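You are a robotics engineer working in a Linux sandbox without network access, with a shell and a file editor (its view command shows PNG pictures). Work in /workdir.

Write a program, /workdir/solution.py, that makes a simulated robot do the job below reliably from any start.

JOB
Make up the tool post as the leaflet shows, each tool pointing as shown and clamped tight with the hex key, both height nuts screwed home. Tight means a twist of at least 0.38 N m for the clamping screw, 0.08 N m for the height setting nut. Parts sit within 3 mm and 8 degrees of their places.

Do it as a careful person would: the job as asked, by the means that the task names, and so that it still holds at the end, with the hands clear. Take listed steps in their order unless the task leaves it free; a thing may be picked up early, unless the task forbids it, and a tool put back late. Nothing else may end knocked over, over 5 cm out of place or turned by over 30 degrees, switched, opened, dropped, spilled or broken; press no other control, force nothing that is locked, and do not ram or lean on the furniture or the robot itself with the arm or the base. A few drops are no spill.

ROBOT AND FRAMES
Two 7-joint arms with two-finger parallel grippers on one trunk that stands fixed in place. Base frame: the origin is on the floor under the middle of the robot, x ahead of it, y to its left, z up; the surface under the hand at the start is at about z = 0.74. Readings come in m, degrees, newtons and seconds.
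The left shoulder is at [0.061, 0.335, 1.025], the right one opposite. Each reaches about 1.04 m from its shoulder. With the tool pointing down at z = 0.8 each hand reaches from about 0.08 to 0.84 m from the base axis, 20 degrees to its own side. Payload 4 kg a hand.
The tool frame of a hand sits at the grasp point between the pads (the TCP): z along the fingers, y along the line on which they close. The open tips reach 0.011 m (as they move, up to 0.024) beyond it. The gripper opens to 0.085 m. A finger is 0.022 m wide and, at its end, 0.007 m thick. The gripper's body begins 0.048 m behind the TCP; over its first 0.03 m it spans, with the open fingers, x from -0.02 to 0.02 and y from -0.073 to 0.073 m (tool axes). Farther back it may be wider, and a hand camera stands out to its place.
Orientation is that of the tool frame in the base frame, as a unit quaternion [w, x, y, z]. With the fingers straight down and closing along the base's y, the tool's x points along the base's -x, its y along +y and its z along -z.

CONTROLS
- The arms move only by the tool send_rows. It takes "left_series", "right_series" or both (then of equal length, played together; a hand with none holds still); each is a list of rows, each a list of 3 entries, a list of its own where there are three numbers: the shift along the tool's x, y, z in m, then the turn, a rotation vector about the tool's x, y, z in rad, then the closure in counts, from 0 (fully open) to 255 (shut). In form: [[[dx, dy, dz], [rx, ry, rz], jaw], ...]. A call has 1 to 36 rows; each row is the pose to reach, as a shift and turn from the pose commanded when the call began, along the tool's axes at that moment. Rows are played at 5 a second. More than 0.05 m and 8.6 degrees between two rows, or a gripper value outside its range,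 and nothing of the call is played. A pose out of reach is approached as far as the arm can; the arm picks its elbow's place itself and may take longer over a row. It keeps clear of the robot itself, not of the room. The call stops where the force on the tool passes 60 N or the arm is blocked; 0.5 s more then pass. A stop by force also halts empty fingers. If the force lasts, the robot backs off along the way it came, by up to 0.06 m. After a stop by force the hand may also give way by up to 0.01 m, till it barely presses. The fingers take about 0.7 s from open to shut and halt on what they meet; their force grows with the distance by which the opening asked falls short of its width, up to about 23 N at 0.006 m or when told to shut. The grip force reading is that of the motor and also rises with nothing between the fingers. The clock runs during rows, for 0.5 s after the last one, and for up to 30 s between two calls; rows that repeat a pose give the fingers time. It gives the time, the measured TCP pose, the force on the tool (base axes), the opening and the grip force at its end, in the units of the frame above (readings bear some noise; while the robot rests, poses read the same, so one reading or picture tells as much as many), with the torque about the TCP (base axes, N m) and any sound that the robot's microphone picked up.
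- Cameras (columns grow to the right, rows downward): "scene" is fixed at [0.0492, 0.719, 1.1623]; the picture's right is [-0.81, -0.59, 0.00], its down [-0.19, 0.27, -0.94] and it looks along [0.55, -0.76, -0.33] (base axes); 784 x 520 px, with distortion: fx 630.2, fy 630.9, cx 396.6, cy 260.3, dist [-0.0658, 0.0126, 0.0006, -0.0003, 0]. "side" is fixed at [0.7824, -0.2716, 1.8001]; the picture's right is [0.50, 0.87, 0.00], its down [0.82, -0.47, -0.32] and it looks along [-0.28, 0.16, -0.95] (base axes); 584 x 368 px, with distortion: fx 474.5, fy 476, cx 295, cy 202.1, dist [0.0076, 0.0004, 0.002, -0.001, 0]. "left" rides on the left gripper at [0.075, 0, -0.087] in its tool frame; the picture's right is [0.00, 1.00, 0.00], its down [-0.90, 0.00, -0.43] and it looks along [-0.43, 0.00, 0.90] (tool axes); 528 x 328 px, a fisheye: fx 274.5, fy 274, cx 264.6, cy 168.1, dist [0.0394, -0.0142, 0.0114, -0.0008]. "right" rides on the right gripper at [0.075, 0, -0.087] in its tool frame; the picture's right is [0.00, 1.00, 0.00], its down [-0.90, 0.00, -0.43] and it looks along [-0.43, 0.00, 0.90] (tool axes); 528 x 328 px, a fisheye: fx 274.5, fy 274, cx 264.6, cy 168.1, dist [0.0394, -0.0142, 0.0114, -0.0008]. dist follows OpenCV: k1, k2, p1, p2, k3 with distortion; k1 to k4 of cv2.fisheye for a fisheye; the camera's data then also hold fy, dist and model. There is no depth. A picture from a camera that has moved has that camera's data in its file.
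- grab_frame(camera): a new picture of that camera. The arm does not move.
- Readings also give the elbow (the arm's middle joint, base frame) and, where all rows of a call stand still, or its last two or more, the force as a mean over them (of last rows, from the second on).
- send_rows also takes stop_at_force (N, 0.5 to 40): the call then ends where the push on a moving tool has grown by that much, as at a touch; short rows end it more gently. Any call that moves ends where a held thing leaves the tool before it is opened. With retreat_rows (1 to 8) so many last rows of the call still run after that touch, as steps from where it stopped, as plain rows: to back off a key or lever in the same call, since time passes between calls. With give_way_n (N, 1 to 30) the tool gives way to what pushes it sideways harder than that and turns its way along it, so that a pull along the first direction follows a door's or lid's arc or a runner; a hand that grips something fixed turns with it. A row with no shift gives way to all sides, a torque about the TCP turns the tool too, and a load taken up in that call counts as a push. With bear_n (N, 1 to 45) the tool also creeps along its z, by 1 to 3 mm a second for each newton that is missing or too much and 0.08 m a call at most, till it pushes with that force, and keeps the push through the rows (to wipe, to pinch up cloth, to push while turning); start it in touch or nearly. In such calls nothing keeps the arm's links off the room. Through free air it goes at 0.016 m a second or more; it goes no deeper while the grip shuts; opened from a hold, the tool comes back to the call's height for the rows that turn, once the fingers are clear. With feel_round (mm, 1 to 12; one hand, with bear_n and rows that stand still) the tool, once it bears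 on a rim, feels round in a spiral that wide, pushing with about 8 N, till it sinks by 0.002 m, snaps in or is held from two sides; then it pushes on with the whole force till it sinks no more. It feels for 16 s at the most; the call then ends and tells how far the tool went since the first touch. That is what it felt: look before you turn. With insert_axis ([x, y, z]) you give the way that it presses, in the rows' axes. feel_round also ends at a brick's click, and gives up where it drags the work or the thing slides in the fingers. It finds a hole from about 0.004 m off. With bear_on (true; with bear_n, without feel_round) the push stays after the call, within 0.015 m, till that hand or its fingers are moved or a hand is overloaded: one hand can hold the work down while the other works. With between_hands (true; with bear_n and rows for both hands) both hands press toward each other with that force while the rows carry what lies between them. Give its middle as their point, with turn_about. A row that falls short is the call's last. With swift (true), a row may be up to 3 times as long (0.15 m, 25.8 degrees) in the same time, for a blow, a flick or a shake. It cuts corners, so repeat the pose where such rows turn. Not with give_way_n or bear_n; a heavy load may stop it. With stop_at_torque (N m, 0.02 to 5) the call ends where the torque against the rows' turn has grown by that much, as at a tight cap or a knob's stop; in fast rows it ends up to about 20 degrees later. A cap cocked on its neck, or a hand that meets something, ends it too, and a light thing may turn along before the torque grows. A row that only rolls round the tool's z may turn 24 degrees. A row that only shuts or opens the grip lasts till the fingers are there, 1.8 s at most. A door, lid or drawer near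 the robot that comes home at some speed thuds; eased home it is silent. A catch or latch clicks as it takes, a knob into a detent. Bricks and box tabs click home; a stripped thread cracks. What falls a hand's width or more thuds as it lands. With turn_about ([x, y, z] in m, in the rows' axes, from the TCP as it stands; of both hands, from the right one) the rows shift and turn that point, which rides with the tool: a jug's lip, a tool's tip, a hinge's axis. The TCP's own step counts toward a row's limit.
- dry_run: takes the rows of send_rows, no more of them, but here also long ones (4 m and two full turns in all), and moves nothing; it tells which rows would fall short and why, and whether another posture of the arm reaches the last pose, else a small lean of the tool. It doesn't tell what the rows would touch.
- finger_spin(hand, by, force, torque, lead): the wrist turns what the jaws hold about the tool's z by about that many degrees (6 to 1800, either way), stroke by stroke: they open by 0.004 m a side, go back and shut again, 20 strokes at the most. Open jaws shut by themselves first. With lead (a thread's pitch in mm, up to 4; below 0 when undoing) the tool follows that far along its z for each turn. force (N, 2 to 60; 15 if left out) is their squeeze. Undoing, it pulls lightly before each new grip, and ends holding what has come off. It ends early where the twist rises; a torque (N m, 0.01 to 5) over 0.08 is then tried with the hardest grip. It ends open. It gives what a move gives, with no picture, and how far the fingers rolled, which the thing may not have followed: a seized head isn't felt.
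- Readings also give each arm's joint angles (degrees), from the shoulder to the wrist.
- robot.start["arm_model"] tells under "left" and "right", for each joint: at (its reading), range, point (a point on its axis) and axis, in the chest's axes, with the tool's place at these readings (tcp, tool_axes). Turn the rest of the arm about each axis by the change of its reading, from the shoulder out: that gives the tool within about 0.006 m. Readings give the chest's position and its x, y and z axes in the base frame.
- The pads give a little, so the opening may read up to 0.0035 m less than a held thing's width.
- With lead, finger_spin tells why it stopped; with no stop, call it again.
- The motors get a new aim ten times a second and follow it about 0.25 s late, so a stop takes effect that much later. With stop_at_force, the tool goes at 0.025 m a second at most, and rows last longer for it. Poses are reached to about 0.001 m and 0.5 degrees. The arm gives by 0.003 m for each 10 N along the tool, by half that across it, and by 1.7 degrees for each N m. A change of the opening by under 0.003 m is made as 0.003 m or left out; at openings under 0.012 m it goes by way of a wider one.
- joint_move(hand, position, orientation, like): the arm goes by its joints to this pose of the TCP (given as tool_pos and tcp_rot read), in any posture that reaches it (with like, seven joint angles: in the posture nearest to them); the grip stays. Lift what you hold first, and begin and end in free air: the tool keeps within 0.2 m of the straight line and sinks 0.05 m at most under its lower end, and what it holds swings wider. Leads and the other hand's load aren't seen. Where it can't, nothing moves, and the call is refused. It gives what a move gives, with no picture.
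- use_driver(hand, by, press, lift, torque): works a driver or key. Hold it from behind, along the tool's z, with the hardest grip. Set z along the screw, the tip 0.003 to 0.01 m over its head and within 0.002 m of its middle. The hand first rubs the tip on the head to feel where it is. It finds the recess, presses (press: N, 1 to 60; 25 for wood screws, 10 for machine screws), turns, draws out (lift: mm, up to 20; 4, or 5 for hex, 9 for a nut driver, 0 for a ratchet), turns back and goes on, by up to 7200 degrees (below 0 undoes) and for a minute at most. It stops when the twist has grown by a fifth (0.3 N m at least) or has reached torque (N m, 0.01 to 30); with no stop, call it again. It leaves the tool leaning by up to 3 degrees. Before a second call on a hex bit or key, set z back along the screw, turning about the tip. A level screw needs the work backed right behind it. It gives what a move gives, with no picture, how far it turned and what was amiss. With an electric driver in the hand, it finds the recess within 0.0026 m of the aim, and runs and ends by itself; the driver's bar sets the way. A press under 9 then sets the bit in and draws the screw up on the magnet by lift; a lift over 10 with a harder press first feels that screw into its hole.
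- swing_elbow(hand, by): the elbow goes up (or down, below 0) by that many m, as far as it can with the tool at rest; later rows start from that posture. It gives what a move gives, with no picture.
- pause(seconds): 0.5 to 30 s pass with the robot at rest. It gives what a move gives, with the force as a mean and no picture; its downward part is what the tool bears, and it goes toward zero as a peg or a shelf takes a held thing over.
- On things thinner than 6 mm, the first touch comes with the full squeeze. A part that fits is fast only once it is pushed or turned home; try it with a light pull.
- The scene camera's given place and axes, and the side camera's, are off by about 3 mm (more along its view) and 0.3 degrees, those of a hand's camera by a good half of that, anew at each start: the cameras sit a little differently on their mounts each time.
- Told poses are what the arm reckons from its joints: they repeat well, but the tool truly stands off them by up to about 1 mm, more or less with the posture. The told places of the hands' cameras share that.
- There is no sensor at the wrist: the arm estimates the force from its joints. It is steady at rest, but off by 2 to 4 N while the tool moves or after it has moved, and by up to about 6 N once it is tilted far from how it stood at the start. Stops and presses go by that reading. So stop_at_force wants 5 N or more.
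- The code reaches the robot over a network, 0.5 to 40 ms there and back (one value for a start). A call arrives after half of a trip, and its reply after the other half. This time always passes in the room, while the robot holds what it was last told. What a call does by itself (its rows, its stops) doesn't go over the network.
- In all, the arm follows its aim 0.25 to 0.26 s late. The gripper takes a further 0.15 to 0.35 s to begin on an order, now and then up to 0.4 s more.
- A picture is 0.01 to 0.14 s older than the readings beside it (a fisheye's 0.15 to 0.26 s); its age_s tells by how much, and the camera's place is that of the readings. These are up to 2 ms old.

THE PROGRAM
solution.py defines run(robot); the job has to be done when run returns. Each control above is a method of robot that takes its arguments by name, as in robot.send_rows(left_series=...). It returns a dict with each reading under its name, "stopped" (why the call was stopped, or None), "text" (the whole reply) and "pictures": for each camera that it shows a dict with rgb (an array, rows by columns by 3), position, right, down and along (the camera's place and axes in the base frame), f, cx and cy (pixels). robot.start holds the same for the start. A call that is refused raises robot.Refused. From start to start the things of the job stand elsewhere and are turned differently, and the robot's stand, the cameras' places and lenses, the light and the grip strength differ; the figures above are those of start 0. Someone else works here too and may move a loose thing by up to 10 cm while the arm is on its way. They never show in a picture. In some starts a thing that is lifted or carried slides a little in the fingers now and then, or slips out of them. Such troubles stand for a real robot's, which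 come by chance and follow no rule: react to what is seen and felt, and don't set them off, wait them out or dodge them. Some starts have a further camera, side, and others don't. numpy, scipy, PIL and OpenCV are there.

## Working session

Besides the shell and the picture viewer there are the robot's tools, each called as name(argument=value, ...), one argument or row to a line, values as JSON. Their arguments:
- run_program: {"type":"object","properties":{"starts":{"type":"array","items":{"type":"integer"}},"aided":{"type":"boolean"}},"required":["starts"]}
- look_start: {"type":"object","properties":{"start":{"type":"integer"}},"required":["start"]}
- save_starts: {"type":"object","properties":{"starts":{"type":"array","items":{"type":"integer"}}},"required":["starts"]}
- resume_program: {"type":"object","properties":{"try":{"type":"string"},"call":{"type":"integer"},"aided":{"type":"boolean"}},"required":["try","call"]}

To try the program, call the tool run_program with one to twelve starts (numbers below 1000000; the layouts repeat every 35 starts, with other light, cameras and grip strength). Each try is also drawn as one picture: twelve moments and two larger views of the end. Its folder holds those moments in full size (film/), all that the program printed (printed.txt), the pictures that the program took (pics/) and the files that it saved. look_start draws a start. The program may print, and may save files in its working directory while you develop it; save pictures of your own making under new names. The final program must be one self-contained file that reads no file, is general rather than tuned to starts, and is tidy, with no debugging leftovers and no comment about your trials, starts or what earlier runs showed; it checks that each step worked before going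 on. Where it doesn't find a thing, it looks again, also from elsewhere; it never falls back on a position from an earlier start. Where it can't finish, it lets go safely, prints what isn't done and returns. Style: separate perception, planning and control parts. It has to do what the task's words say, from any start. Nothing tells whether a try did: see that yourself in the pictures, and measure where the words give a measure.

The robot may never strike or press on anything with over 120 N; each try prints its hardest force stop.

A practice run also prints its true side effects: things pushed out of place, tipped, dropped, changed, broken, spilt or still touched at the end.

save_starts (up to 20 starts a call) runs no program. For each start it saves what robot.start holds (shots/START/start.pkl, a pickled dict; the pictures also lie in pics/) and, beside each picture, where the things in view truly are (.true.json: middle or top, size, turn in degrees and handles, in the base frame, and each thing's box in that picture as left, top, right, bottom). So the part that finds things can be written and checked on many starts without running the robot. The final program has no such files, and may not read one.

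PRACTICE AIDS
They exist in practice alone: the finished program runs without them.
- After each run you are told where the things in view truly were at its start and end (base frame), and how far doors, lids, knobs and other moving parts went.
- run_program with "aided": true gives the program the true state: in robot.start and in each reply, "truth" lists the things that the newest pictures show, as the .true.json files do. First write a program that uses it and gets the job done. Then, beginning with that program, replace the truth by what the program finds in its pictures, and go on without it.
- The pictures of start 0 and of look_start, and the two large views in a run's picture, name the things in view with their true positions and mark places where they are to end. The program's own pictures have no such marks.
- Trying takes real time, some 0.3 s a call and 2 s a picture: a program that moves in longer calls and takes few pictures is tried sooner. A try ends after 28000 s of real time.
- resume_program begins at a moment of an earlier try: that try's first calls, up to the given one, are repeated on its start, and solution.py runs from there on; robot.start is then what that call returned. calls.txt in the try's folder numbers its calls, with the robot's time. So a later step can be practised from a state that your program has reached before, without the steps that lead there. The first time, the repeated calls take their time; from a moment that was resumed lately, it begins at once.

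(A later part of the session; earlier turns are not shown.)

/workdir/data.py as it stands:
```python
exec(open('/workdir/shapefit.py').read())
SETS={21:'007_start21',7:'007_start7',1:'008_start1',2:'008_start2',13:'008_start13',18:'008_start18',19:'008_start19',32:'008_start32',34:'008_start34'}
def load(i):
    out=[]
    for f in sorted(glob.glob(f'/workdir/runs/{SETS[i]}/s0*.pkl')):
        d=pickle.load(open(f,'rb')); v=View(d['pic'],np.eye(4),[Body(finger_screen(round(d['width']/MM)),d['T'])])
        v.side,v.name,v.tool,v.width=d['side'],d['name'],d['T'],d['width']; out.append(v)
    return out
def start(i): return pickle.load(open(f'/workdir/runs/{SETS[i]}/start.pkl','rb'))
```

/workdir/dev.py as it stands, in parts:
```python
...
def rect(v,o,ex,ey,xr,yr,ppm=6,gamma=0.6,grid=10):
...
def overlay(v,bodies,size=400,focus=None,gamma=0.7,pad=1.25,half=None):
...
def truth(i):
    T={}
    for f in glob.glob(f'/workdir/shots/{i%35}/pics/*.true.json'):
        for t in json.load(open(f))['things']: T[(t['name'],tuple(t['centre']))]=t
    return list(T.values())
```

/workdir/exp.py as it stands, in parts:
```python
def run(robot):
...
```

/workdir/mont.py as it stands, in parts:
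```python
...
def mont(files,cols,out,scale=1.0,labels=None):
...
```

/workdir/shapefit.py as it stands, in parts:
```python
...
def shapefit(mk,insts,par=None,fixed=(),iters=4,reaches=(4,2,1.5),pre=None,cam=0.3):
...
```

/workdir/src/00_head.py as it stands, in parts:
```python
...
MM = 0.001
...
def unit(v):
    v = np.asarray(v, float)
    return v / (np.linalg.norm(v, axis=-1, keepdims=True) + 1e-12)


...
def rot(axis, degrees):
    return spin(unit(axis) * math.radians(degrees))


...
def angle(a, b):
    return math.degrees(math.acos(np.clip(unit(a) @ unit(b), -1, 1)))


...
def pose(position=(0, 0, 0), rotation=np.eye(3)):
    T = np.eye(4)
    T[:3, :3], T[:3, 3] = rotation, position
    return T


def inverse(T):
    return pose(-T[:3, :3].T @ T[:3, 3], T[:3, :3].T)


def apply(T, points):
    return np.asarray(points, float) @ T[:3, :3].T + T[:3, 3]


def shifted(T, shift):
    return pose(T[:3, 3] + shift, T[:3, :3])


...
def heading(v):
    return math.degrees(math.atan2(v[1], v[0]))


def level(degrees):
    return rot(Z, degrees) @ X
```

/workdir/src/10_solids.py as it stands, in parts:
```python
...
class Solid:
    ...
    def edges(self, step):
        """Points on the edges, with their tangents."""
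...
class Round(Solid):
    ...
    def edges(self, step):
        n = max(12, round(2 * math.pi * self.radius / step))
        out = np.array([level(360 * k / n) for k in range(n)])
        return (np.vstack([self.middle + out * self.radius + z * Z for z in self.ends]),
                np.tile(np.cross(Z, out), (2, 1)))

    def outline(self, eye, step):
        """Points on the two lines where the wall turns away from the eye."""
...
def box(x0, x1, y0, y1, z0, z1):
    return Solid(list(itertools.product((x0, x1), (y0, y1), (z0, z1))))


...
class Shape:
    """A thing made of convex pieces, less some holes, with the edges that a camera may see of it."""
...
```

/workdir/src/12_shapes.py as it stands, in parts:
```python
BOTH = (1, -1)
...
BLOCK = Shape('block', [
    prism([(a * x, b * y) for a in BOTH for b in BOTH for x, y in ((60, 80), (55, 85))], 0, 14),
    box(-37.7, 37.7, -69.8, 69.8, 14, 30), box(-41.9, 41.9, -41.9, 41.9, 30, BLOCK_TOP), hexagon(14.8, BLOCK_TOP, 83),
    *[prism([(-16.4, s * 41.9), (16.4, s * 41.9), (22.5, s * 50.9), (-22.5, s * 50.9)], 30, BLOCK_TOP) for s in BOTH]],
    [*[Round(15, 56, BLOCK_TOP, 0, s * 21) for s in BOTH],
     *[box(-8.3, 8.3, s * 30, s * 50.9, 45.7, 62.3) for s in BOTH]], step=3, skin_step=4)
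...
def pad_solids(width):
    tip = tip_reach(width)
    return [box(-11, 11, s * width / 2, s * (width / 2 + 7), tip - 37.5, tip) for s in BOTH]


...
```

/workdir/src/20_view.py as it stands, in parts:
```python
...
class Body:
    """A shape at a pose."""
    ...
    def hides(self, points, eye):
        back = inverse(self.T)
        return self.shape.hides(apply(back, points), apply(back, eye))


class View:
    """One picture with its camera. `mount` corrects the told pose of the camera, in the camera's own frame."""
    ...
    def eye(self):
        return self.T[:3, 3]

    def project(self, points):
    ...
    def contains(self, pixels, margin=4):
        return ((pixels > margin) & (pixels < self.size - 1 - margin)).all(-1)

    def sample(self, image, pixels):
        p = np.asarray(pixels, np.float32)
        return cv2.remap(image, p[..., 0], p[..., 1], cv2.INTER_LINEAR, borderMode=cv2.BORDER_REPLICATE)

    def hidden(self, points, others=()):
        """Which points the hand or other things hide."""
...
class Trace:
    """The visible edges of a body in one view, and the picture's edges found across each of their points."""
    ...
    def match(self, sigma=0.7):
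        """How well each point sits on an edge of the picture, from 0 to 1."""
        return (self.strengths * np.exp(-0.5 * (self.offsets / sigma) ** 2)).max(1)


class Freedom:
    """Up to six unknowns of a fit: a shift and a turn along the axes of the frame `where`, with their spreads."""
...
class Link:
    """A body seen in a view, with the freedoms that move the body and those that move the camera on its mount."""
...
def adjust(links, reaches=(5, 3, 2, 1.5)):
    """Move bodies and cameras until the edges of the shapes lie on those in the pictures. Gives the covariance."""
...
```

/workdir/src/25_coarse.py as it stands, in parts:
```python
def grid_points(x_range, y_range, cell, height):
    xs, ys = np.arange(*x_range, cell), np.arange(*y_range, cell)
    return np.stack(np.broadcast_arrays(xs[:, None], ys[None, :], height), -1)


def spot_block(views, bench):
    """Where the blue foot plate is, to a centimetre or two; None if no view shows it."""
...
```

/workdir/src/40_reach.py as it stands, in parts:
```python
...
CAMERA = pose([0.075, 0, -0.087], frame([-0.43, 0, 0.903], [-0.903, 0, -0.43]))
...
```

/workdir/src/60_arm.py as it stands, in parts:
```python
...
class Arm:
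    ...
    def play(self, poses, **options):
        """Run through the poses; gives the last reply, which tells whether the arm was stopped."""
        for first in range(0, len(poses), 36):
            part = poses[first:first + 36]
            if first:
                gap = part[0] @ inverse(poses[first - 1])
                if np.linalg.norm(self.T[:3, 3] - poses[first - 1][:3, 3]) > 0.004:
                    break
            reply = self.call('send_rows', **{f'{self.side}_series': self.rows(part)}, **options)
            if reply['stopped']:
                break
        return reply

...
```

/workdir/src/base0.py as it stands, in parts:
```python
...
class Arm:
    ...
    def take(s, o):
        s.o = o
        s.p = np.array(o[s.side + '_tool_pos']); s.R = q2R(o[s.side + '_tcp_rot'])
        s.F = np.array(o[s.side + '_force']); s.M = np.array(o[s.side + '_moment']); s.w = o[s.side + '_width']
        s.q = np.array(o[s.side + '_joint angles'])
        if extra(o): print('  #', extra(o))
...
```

View /workdir/v/a.png

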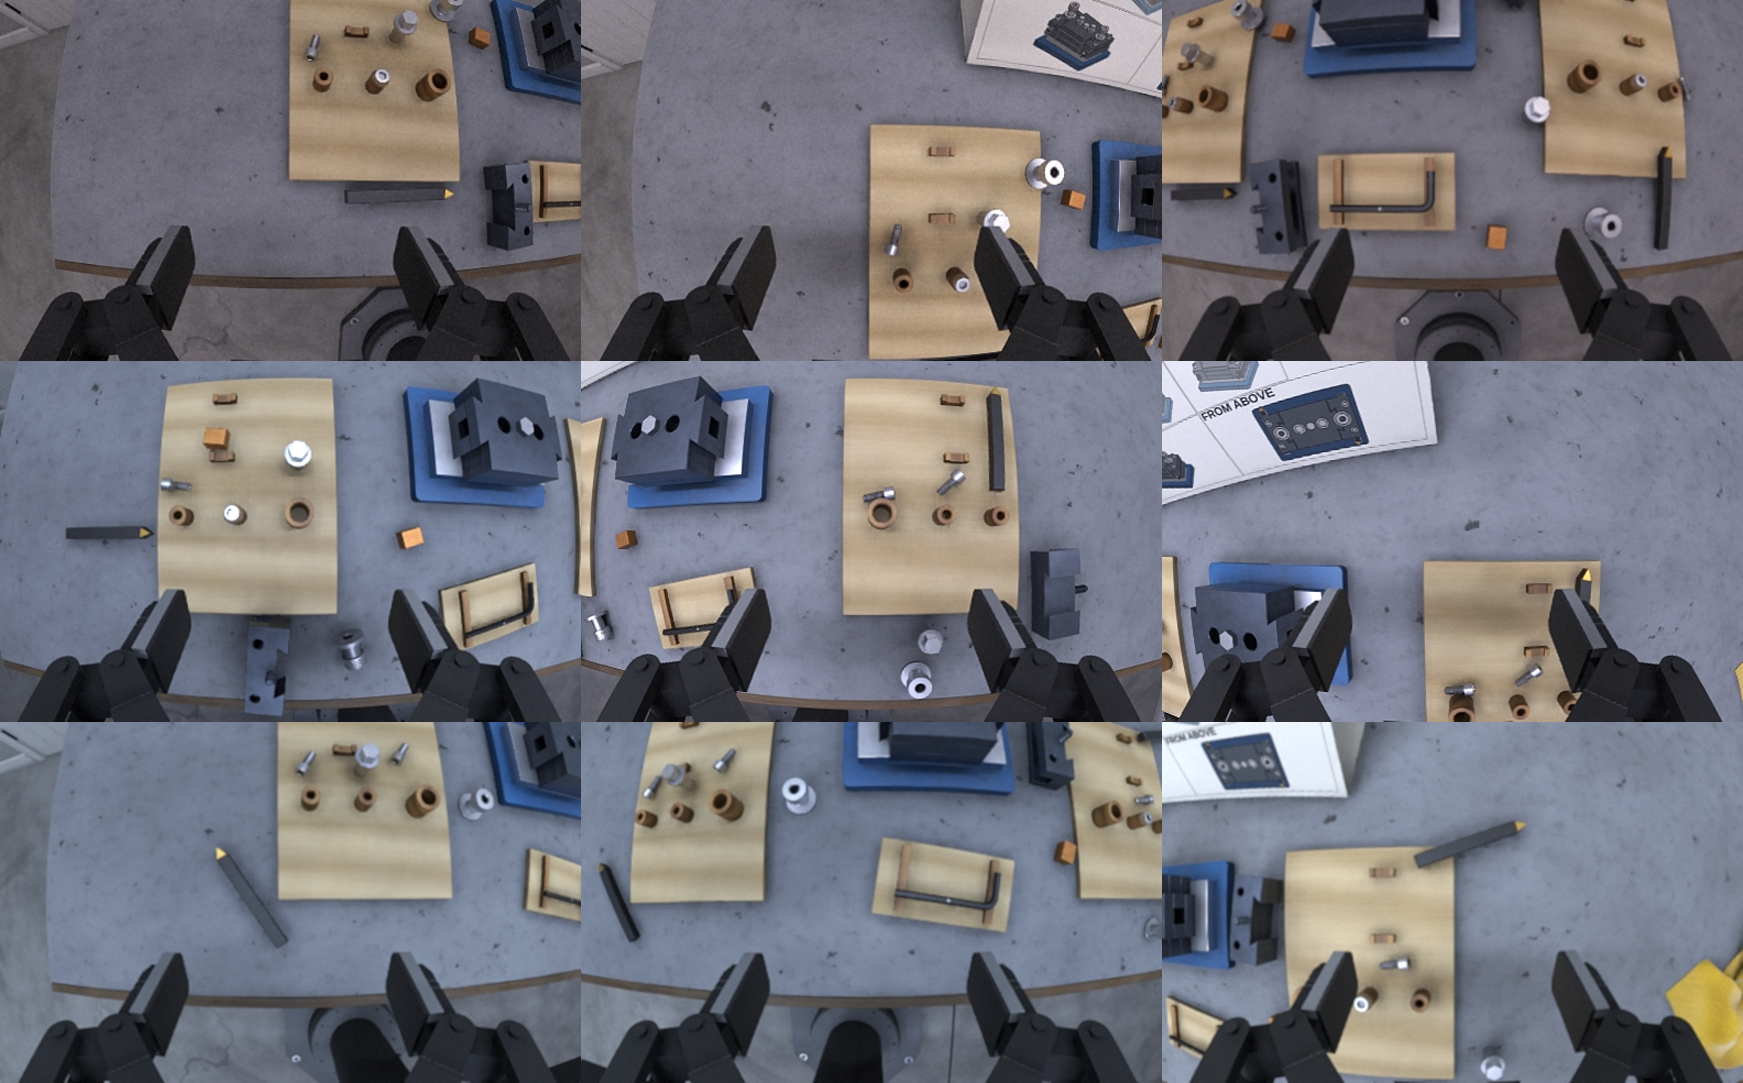

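```bash
cd /workdir && python3 - <<'EOF'
exec(open('data.py').read())
print(sorted({t['name'] for i in range(35) for t in truth(i)}))
# colour statistics of parts
import collections
st=collections.defaultdict(list)
for i in SETS:
    vs=[v for v in load(i) if v.name=='survey']
    for t in truth(i):
        if 'board' in t['name'] or 'key' in t['name']: continue
        c=np.array(t['centre']); 
        v=sorted(vs,key=lambda v:angle(c-v.eye,-Z))[:3]
        for x in v:
            p=x.project(c[None]); 
            if not x.contains(p)[0] or x.hidden(c[None])[0]: continue
            g=x.smooth[:230].reshape(-1,3)+5; w=np.log(g[:,0]/g[:,2]); sel=abs(w-np.percentile(w,25))<0.12; ref=np.median(g[sel],0)
            u,w_=np.round(p[0]).astype(int); col=np.median(x.smooth[w_-3:w_+4,u-3:u+4].reshape(-1,3),0)+5
            st[t['name']].append((np.log(col/ref).mean(),np.log(col[0]/ref[0]/col[2]*ref[2])))
for k,v in st.items(): print(k,len(v),np.round(np.percentile(v,[0,5,50,95,100],axis=0).T,2).tolist())
EOF
```

```text
['cam spindle', 'clamping screw', 'first holder board', 'height setting nut', 'hex key rest', 'large hex key', 'locking plunger', 'second holder board', 'spare tool holder', 'spare turning tool', 'tool post block']
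locking plunger 51 [[-0.53, -0.27, 0.11, 0.36, 0.4], [0.6, 0.65, 0.89, 0.94, 0.98]]
cam spindle 45 [[-0.24, -0.09, 0.2, 0.64, 0.66], [-0.04, -0.02, 0.04, 0.16, 0.21]]
spare tool holder 45 [[-1.19, -0.85, -0.37, 0.13, 0.21], [-0.18, -0.16, -0.13, -0.06, 0.12]]
spare turning tool 49 [[-1.16, -0.86, -0.53, -0.24, -0.09], [-0.06, -0.02, 0.01, 0.04, 0.06]]
clamping screw 103 [[-1.14, -0.53, -0.22, 0.57, 0.71], [-0.04, -0.0, 0.12, 0.32, 0.49]]
height setting nut 49 [[-0.66, -0.54, 0.17, 0.58, 0.7], [-0.06, -0.04, 0.04, 0.16, 0.18]]
```

```bash
cd /workdir && python3 - <<'EOF'
import re
s=open('src/20_view.py').read()
s=s.replace('''    def sample(self, image, pixels):''','''    @functools.cached_property
    def tint(self):
        """Brightness and warmth of each pixel, as logarithms, with the grey bench at zero."""
        logs = np.log(self.smooth + 5)
        tint = np.dstack([logs.mean(2), logs[..., 0] - logs[..., 2]])
        upper = tint[:int(0.65 * len(tint)):3, ::3].reshape(-1, 2)
        upper = upper[upper[:, 0] > np.median(upper[:, 0]) - 0.6]
        return tint - np.median(upper[abs(upper[:, 1] - np.percentile(upper[:, 1], 30)) < 0.12], 0).astype(np.float32)

    def sample(self, image, pixels):''')
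open('src/20_view.py','w').write(s)
s=open('src/60_arm.py').read()
s=s.replace('''                gap = part[0] @ inverse(poses[first - 1])
''','')
open('src/60_arm.py','w').write(s)
EOF
cat > src/27_relief.py <<'EOF'


class Relief:
    """The level edges on which several views agree, and the colours, on a grid over the bench."""

    CELL, STOREY, STOREYS = 1.5 * MM, 3 * MM, 29

    def __init__(self, views, bench, low, high):
        self.bench, self.origin = bench, np.array([low[0], low[1], bench])
        size = np.ceil((np.array(high[:2]) - low[:2]) / self.CELL).astype(int)
        sums = np.zeros((self.STOREYS, *size, 5), np.float32)
        for view in views:
            height = view.eye[2] - bench
            if height > 0.13:
                sheet, pitch = self._from_above(view, height)
                for storey, total in enumerate(sums):
                    scale = (1 - storey * self.STOREY / height) * pitch / self.CELL
                    offset = (view.eye[:2] - low[:2]) / self.CELL - scale * (len(sheet) // 2)
                    total += self._warp(sheet, np.array([[scale, 0, offset[1]], [0, scale, offset[0]]]), size)
        weight = sums[..., 4] + 0.05
        self.edges = (sums[..., 0] + 1j * sums[..., 1]) / weight
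        self.tint = sums[..., 2:4] / weight[..., None]

    @staticmethod
    def _warp(sheet, matrix, size):
        return np.dstack([cv2.warpAffine(part, matrix, (size[1], size[0])) for part in (sheet[..., :4], sheet[..., 4])])

    def _from_above(self, view, height):
        """The picture as if taken straight down: edge directions (as double angles), tint and weight."""
        pitch = height / 280
        points = grid_points((-300, 301), (-300, 301), 1, 0) * pitch + view.eye - height * Z
        pixels = view.project(points)
        flat = view.sample(view.smooth, pixels)
        gx, gy = (cv2.Sobel(flat, cv2.CV_32F, *order, scale=0.25) for order in ((0, 1), (1, 0)))
        double = ((gx + 1j * gy) ** 2).sum(2) / (flat.mean(2) + 20)
        double /= abs(double) + 0.5
        free = view.contains(pixels)
        coarse = view.hidden(points[::8, ::8].reshape(-1, 3)).reshape(points[::8, ::8].shape[:2])
        free &= cv2.resize(cv2.dilate(coarse.astype(np.uint8), np.ones((3, 3))), free.shape) == 0
        weight = (free * unit(view.eye - points)[..., 2] ** 6).astype(np.float32)
        layers = np.dstack([-double.real, -double.imag, view.sample(view.tint, pixels), np.ones_like(weight)])
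        return cv2.GaussianBlur(layers * weight[..., None], (0, 0), 0.9), pitch

    def cells(self, height, tints, busy=0.0, reach=0.012):
        """Points of the grid with such a tint at that height, and with edges round about."""
        storeys = slice(max(round(height / self.STOREY) - 2, 0), round(height / self.STOREY) + 3)
        fits = in_range(self.tint[storeys].mean(0), tints)
        span = round(2 * reach / self.CELL)
        fits &= cv2.blur(abs(self.edges[storeys]).mean(0), (span, span)) > busy
        return self.origin + np.c_[np.argwhere(fits) * self.CELL, np.zeros(fits.sum())]

    def _steps(self, points):
        _, nx, ny = self.edges.shape
        return np.round(points / [self.CELL, self.CELL, self.STOREY]).astype(int) @ [ny, 1, nx * ny]

    def scan(self, sketch, T, cells):
        """The score of a sketch, at the pose T moved to each of the cells."""
        points, directions = sketch.at(T)
        index = self._steps(cells - self.origin)[:, None] + self._steps(points)
        return (self.edges.take(index, mode='clip') @ directions).real

    def climb(self, sketch, T, shift_mm, turn_degrees):
        """The best pose near T, by an ever narrower random search, and its score."""
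        random = np.random.default_rng(0)
        for width in np.geomspace(1, 0.15, 6):
            draws = random.normal(size=(160, 6)) * width * np.r_[np.array(shift_mm) * MM, np.radians(turn_degrees)]
            draws[0] = 0
            middle = apply(T, sketch.middle)
            poses = np.tile(T, (len(draws), 1, 1))
            poses[:, :3, :3] = Rotation.from_rotvec(draws[:, 3:]).as_matrix() @ T[:3, :3]
            poses[:, :3, 3] = middle + draws[:, :3] - poses[:, :3, :3] @ sketch.middle
            points, directions = sketch.at(poses)
            points[..., 2] = points[..., 2].clip(self.bench)
            scores = (self.edges.take(self._steps(points - self.origin), mode='clip') * directions).sum(1).real
            T = poses[scores.argmax()]
        return T, scores.max()


def in_range(tint, tints):
    (darkest, brightest), (coldest, warmest) = tints
    return (darkest < tint[..., 0]) & (tint[..., 0] < brightest) & (coldest < tint[..., 1]) & (tint[..., 1] < warmest)


class Sketch:
    """The level edges of a shape as they are seen from above, in one of the ways it can lie."""

    def __init__(self, shape, rotation, most=70, below=np.inf):
        eyes = [(Z + lean * level(a)) @ rotation + shape.middle for a, lean in ((0, 0), *((a, 0.3) for a in (45, 135, 225, 315)))]
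        walls = [s.outline(eyes[0], shape.step) for s in shape.solids if isinstance(s, Round)]
        points = np.vstack([shape.edge_points, *walls])
        tangents = np.vstack([shape.edge_tangents, np.tile(Z, (len(points) - len(shape.edge_points), 1))])
        weights = np.mean([~shape.hides(points, eye) for eye in eyes], 0)
        keep = np.flatnonzero((weights > 0.3) & (abs(tangents @ rotation[2]) < 0.85) & (points @ rotation[2] < below))
        keep = keep[np.linspace(0, len(keep) - 1, min(most, len(keep))).astype(int)]
        self.points, self.tangents, self.weights = points[keep], tangents[keep], weights[keep] / weights[keep].sum()
        self.middle = shape.middle

    def at(self, T):
        back = np.swapaxes(T[..., :3, :3], -1, -2)
        tangents = self.tangents @ back
        doubles = np.exp(-2j * np.arctan2(tangents[..., 1], tangents[..., 0])) * self.weights
        return self.points @ back + T[..., None, :3, 3], doubles.astype(np.complex64)


def resting(shape, rotation, floor):
    """The pose of a shape so turned, with its middle over the origin and its lowest corner at the floor."""
    return pose(np.r_[-(rotation @ shape.middle)[:2], floor - (shape.corners @ rotation[2]).min()], rotation)


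def search(relief, shape, stances, cells, most, yaws=range(360), apart=0.006, below=np.inf):
    """The likeliest poses of a shape, best first. A stance is a rotation, a floor height and a period of the yaw."""
    found = []
    for rotation, floors, period in stances:
        sketch = Sketch(shape, rotation, below=below)
        step = max(1, round(math.degrees(3.5 * MM / np.linalg.norm((sketch.points - shape.middle) @ rotation[:2].T, axis=1).max())))
        poses = [resting(shape, rot(Z, yaw) @ rotation, floor) for floor in floors for yaw in yaws[:period:step]]
        scores = np.array([relief.scan(sketch, T, cells) for T in poses]).reshape(len(poses), -1)
        best, which = scores.max(0), scores.argmax(0)
        for _ in range(most if len(cells) else 0):
            k = best.argmax()
            if best[k] > 0.1:
                found.append((best[k], shifted(poses[which[k]], cells[k]), sketch))
                best[np.linalg.norm(cells - cells[k], axis=1) < apart] = 0
    return sorted(found, key=lambda item: -item[0])
EOF
cat > t7.py <<'EOF'
exec(open('data.py').read())
res={}
for i in SETS:
    vs=load(i); b0=spot_block([View(p) for p in start(i)['pictures'].values()],0.74)
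    c=[t for t in truth(i) if t['name']=='tool post block'][0]['centre']
    t0=time.time()
    R=Relief([v for v in vs if v.name=='survey'],0.74,b0-[.12,.14,0],b0+[.12,.14,0])
    f=search(R,BLOCK,[(np.eye(3),[0],None)],b0+grid_points((-.04,.04),(-.04,.04),0.0015,0).reshape(-1,3),1,range(-30,31))
    print(i,round(f[0][0],2),(f[0][1][:3,3]-c)[:2]*1e3,round(time.time()-t0,1))
    for side in('left','right'):
        use=[v for v in vs if v.side==side and (v.name=='block' or (v.name=='survey' and np.linalg.norm((v.eye-c)[:2])<0.16))]
        b=Body(BLOCK,f[0][1]); F=Freedom(b.T,[5,5,1],[.1,.1,3]); M=Freedom(None,2,0.4)
        S=[Freedom(None,.3,.03) for v in use]
        C=adjust([Link(b,v,[F],[M,s]) for v,s in zip(use,S)],(7,5,3,2,1.5))
        m=np.mean(np.concatenate([Trace(b,v,2).match() for v in use]))
        print('  ',side,len(use),np.round((b.T[:3,3]-[c[0],c[1],.74])*1e3,2),round(heading(b.T[:3,0]),2),'M',np.round(M.value[:3]*1e3,2),np.round(np.degrees(M.value[3:]),2),round(m,2))
        res[i,side]=(M.local,b.T)
pickle.dump(res,open('mounts.pkl','wb'))
EOF
python3 t7.py
```

```text
Traceback (most recent call last):
  File "/workdir/t7.py", line 5, in <module>
    c=[t for t in truth(i) if t['name']=='tool post block'][0]['centre']
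      ~~~~~~~~~~~~~~~~~~~~~~~~~~~~~~~~~~~~~~~~~~~~~~~~~~~~~^^^
IndexError: list index out of range
```

```bash
cd /workdir && sed -i "s/c=\[t for t in truth(i) if t\['name'\]=='tool post block'\]\[0\]\['centre'\]/c=np.mean([t['centre'] for t in truth(i) if 'board' in t['name']],0)+[.05,0,0] if sum('board' in t['name'] for t in truth(i))==2 else np.array([t for t in truth(i) if 'second' in t['name']][0]['centre'])+[.05,-.245,0]/" t7.py && python3 t7.py
```

```text
Traceback (most recent call last):
  File "/workdir/t7.py", line 5, in <module>
    c=np.mean([t['centre'] for t in truth(i) if 'board' in t['name']],0)+[.05,0,0] if sum('board' in t['name'] for t in truth(i))==2 else np.array([t for t in truth(i) if 'second' in t['name']][0]['centre'])+[.05,-.245,0]
                                                                                                                                                   ~~~~~~~~~~~~~~~~~~~~~~~~~~~~~~~~~~~~~~~~~~~~~~^^^
IndexError: list index out of range
```

```bash
cd /workdir && cat > t7.py <<'EOF'
exec(open('data.py').read())
res={}
for i in SETS:
    vs=load(i); b0=spot_block([View(p) for p in start(i)['pictures'].values()],0.74)
    t0=time.time()
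    R=Relief([v for v in vs if v.name=='survey'],0.74,b0-[.15,.15,0],b0+[.15,.15,0])
    f=search(R,BLOCK,[(np.eye(3),[0],None)],b0+grid_points((-.04,.04),(-.04,.04),0.0015,0).reshape(-1,3),1,range(-30,31))
    c=f[0][1][:3,3]; c=np.array([round((c[0]-.005)/.05)*.05+.005,round(c[1]/.01)*.01,.74])
    print(i,round(f[0][0],2),c,(f[0][1][:3,3]-c)[:2]*1e3,round(time.time()-t0,1))
    for side in('left','right'):
        use=[v for v in vs if v.side==side and (v.name=='block' or (v.name=='survey' and np.linalg.norm((v.eye-c)[:2])<0.16))]
        b=Body(BLOCK,f[0][1]); F=Freedom(b.T,[5,5,1],[.1,.1,3]); M=Freedom(None,2,0.4)
        S=[Freedom(None,.3,.03) for v in use]
        C=adjust([Link(b,v,[F],[M,s]) for v,s in zip(use,S)],(7,5,3,2,1.5))
        m=np.mean(np.concatenate([Trace(b,v,2).match() for v in use]))
        print('  ',side,len(use),np.round((b.T[:3,3]-[c[0],c[1],.74])*1e3,2),round(heading(b.T[:3,0]),2),'M',np.round(M.value[:3]*1e3,2),np.round(np.degrees(M.value[3:]),2),round(m,2))
        res[i,side]=(M.local,b.T)
pickle.dump(res,open('mounts.pkl','wb'))
EOF
python3 t7.py
```

```text
21 0.56 [0.755 0.08  0.74 ] [-0.25  0.75] 5.9
   left 4 [ 0.64 -0.02  0.16] -0.35 M [ 1.42 -0.09 -1.11] [-0.05 -0.09  0.21] 0.76
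   right 3 [ 0.35 -0.14 -0.3 ] -0.09 M [ 0.17 -1.28 -4.96] [-0.16  0.07  0.26] 0.71
7 0.59 [ 0.605 -0.12   0.74 ] [1.2778 3.6667] 5.7
   left 5 [ 0.03  0.34 -0.1 ] 0.16 M [ 1.79 -1.24 -0.34] [-0.19  0.19  0.21] 0.69
   right 5 [ 0.45  1.67 -0.23] -0.15 M [-0.95 -0.11 -2.97] [0.08 0.22 0.22] 0.7
1 0.64 [ 0.655 -0.02   0.74 ] [-0.1034 -0.0345] 5.6
   left 5 [-0.97  1.25 -0.23] 0.06 M [-0.85  0.06  2.14] [-0.07  0.09  0.02] 0.72
   right 5 [-0.33  0.61 -1.18] 0.43 M [-1.78  0.01 -1.44] [-0.1   0.03 -0.24] 0.77
2 0.6 [0.655 0.03  0.74 ] [-0.8548  1.6452] 5.6
   left 5 [-0.01  1.06 -1.14] -0.12 M [-0.8   0.25 -1.08] [0.23 0.28 0.19] 0.71
   right 5 [ 0.25  1.06 -1.02] 0.02 M [-1.1  -0.81 -2.16] [ 0.04  0.13 -0.21] 0.73
13 0.66 [0.655 0.03  0.74 ] [1.0968 3.371 ] 5.7
   left 5 [ 0.38  1.66 -0.07] -0.19 M [ 0.17  0.66 -0.36] [0.11 0.28 0.28] 0.71
   right 5 [ 0.52  0.8  -1.15] 0.38 M [ 1.35  0.66 -0.84] [ 0.19  0.12 -0.37] 0.75
18 0.65 [0.705 0.03  0.74 ] [-0.4344  1.9016] 6.0
   left 5 [-0.84  0.53 -1.3 ] 0.02 M [ 0.43  0.5  -2.11] [0.01 0.18 0.04] 0.72
   right 4 [-0.21  0.27 -0.41] -0.36 M [ 0.47 -1.13 -2.16] [0.03 0.26 0.38] 0.7
19 0.55 [0.755 0.08  0.74 ] [ 3.     -1.1842] 6.0
   left 4 [ 0.48  0.33 -0.2 ] 0.1 M [-1.77  0.23 -0.32] [-0.17  0.07 -0.29] 0.72
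   right 4 [ 1.21 -0.29  0.94] -0.06 M [-1.42 -0.46  0.93] [-0.41  0.4  -0.12] 0.7
32 0.63 [ 0.605 -0.07   0.74 ] [ 0.881  -0.8571] 5.3
   left 5 [ 0.23 -0.33 -0.9 ] -0.21 M [-0.15 -0.83  1.76] [-0.03 -0.02  0.11] 0.72
   right 5 [-0.49  0.88 -0.52] -0.03 M [-2.2   0.46  2.78] [ 0.08  0.14 -0.12] 0.68
34 0.6 [ 0.705 -0.07   0.74 ] [0.9828 1.7241] 5.8
   left 4 [ 0.73 -0.85  0.22] -0.2 M [ 2.02  0.12 -0.9 ] [-0.05  0.12  0.19] 0.69
   right 4 [-0.01 -0.22 -0.21] 0.06 M [ 0.57 -1.74  3.38] [ 0.09  0.12 -0.12] 0.75
```

```bash
cd /workdir && cat > t8.py <<'EOF'
exec(open('data.py').read())
res=pickle.load(open('mounts.pkl','rb'))
ims=[]
for i,side,k in ((13,'left',0),(1,'right',0),(34,'left',1)):
    v=[v for v in load(i) if v.side==side and v.name=='survey'][k]; v.T=v.told@res[i,side][0]; v.screens=[]
    b=Body(Shape('p',pad_solids(v.width/MM),step=2),v.tool); f=Body(Shape('p',pad_solids(v.width/MM)[:1]),v.tool)
    ims.append(overlay(v,[b],500,f,0.45,1.5))
ML=pickle.load(open('mountL0.pkl','rb'))
for n,w in (('own128',None),('own210',None),('own255',None)):
    d=pickle.load(open(f'runs/006_start0/{n}.pkl','rb')); print({k:v for k,v in d.items() if k!='pic' and k!='r'}.keys())
    v=View(d['pic'],ML); T=v.told@inverse(CAMERA); w=85.3-0.335*int(n[3:]); w=max(w,0.01)
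    b=Body(Shape('p',pad_solids(w),step=2),T); f=Body(Shape('p',pad_solids(w)[:1]),T)
    ims.append(overlay(v,[b],500,f,0.45,1.5))
mont(ims,3,'v/a.png')
import cProfile
vs=load(13); b0=np.array([.655,.03,.74])
cProfile.run("R=Relief([v for v in vs if v.name=='survey'],0.74,b0-[.15,.15,0],b0+[.15,.15,0])",'/tmp/p'); import pstats; pstats.Stats('/tmp/p').sort_stats('tottime').print_stats(6)
EOF
python3 t8.py | grep -v '^$'
```

```text
dict_keys(['o', 'side'])
dict_keys(['o', 'side'])
dict_keys(['o', 'side'])
Sun Dec 27 15:38:52 2026    /tmp/p
         16536 function calls in 4.658 seconds
   Ordered by: internal time
   List reduced from 142 to 6 due to restriction <6>
   ncalls  tottime  percall  cumtime  percall filename:lineno(function)
      928    2.028    0.002    2.028    0.002 {warpAffine}
      352    0.546    0.002    0.546    0.002 {method 'reduce' of 'numpy.ufunc' objects}
       16    0.494    0.031    2.294    0.143 /workdir/src/27_relief.py:28(_from_above)
       16    0.485    0.030    0.485    0.030 /workdir/src/20_view.py:42(project)
        1    0.146    0.146    4.657    4.657 /workdir/src/27_relief.py:8(__init__)
```

View /workdir/v/a.png

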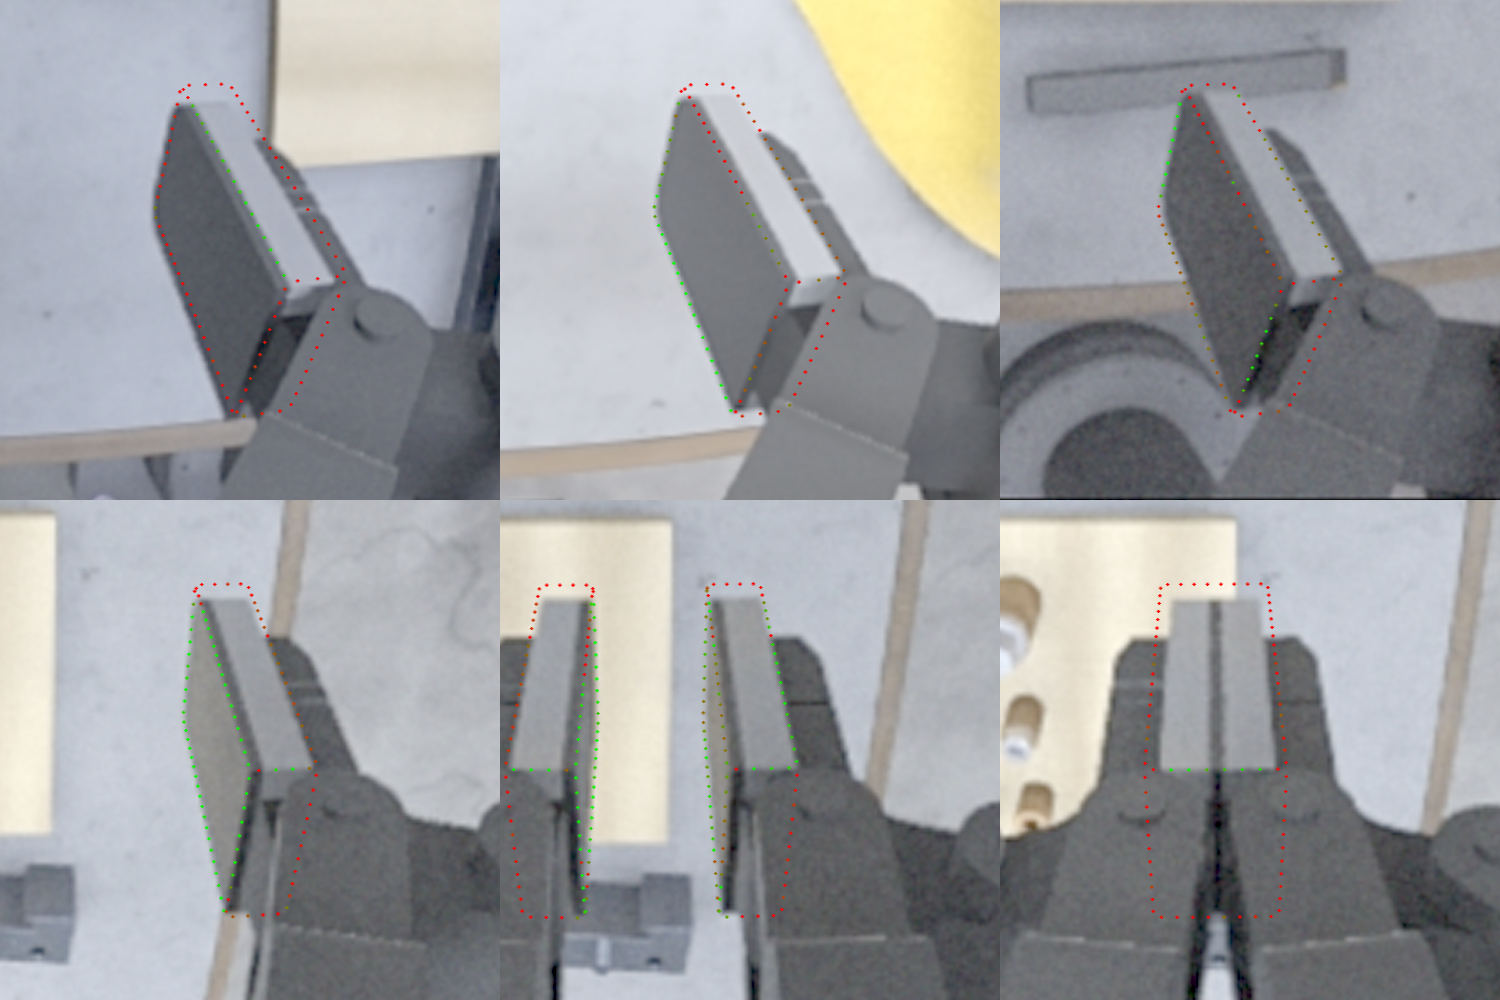

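```bash
cd /workdir && cat > t8.py <<'EOF'
exec(open('data.py').read())
res=pickle.load(open('mounts.pkl','rb'))
def mk_pad(x0=-11,x1=11,yi=42.65,yo=49,t=8,b=-26.8): return Shape('p',[box(x0,x1,s*yi,s*yo,b,t) for s in BOTH],step=1.5)
insts=[]
for i in SETS:
    vs=load(i)
    for side in('left','right'):
        use=[v for v in vs if v.side==side and v.name=='survey'][:1]
        for v in use: v.T=v.T0=v.told@res[i,side][0]; v.screens=[]
        insts.append((use[0].tool,use,0.7,0.05))
par,bs=shapefit(mk_pad,insts,iters=5,cam=0.1)
D=np.array([(inverse(i[0])@b.T)[:3,3] for i,b in zip(insts,bs)])*1e3
print(np.round(D,2).tolist(),D.mean(0),D.std(0))
mont([overlay(i[1][0],[b],500,Body(Shape('p',b.shape.solids[:1]),b.T),0.45,1.3) for i,b in list(zip(insts,bs))[2:5]],3,'v/a.png')
EOF
python3 t8.py | grep -v '^    \['
```

```text
mk_pad x0=-11.40(±1.0) x1=12.36(±0.7) yi=42.66(±0.5) yo=47.83(±0.6) t=9.51(±1.1) b=-27.93(±0.7)
[[1.5, 0.31, 1.95], [1.43, 0.99, 1.02], [0.49, -0.26, 0.68], [0.21, -0.63, 1.2], [0.66, -0.5, 0.21], [0.41, -0.1, 1.6], [0.59, -1.11, 1.78], [0.88, -0.05, 2.17], [0.32, -1.0, 1.02], [0.85, -0.39, 1.82], [0.33, -0.74, 1.18], [0.82, -0.62, 0.83], [1.81, -0.66, 1.03], [1.78, 0.04, 0.14], [-0.18, 0.39, 1.48], [0.02, 0.03, 1.08], [2.19, 0.28, 0.91], [0.98, 0.87, -0.1]] [ 0.8384 -0.1748  1.1112] [0.6461 0.5778 0.6096]
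```

View /workdir/v/a.png

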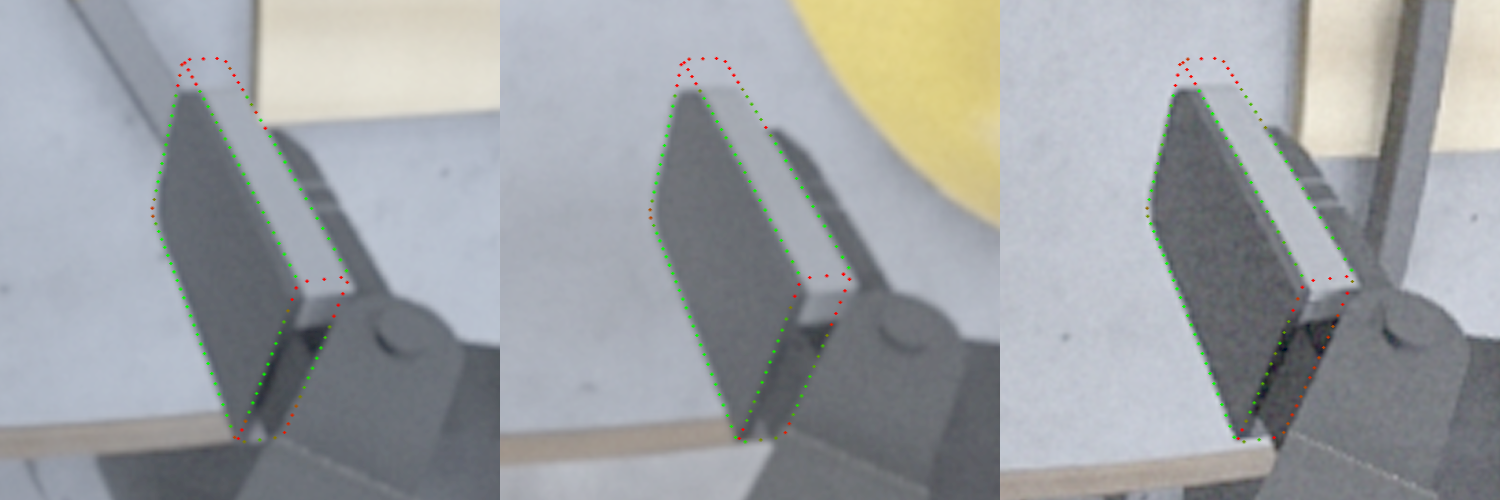

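```bash
cd /workdir && cat > t8.py <<'EOF'
exec(open('data.py').read())
res=pickle.load(open('mounts.pkl','rb'))
# measure image edges of the pad relative to mount: average picture of the pad in tool-frame planes
acc=None
ims=[]
for plane in ('inner','side'):
  A=[]
  for i in SETS:
    vs=load(i)
    for side in('left','right'):
        v=[v for v in vs if v.side==side and v.name=='survey'][0]; v.T=v.told@res[i,side][0]; T=v.tool
        for s in (1,-1):
            if plane=='inner': im=rect(v,apply(T,[0,s*v.width/2,0]),T[:3,0],T[:3,2],(-20,20),(-35,20),12,0.45,5)
            else: im=rect(v,apply(T,[0.011,s*v.width/2,0]),s*T[:3,1],T[:3,2],(-10,30),(-35,20),12,0.45,5)
            A.append(im)
  ims+=[np.mean(A,0).astype(np.uint8)]
mont(ims,2,'v/a.png')
EOF
python3 t8.py
```

```text
(no output)
```

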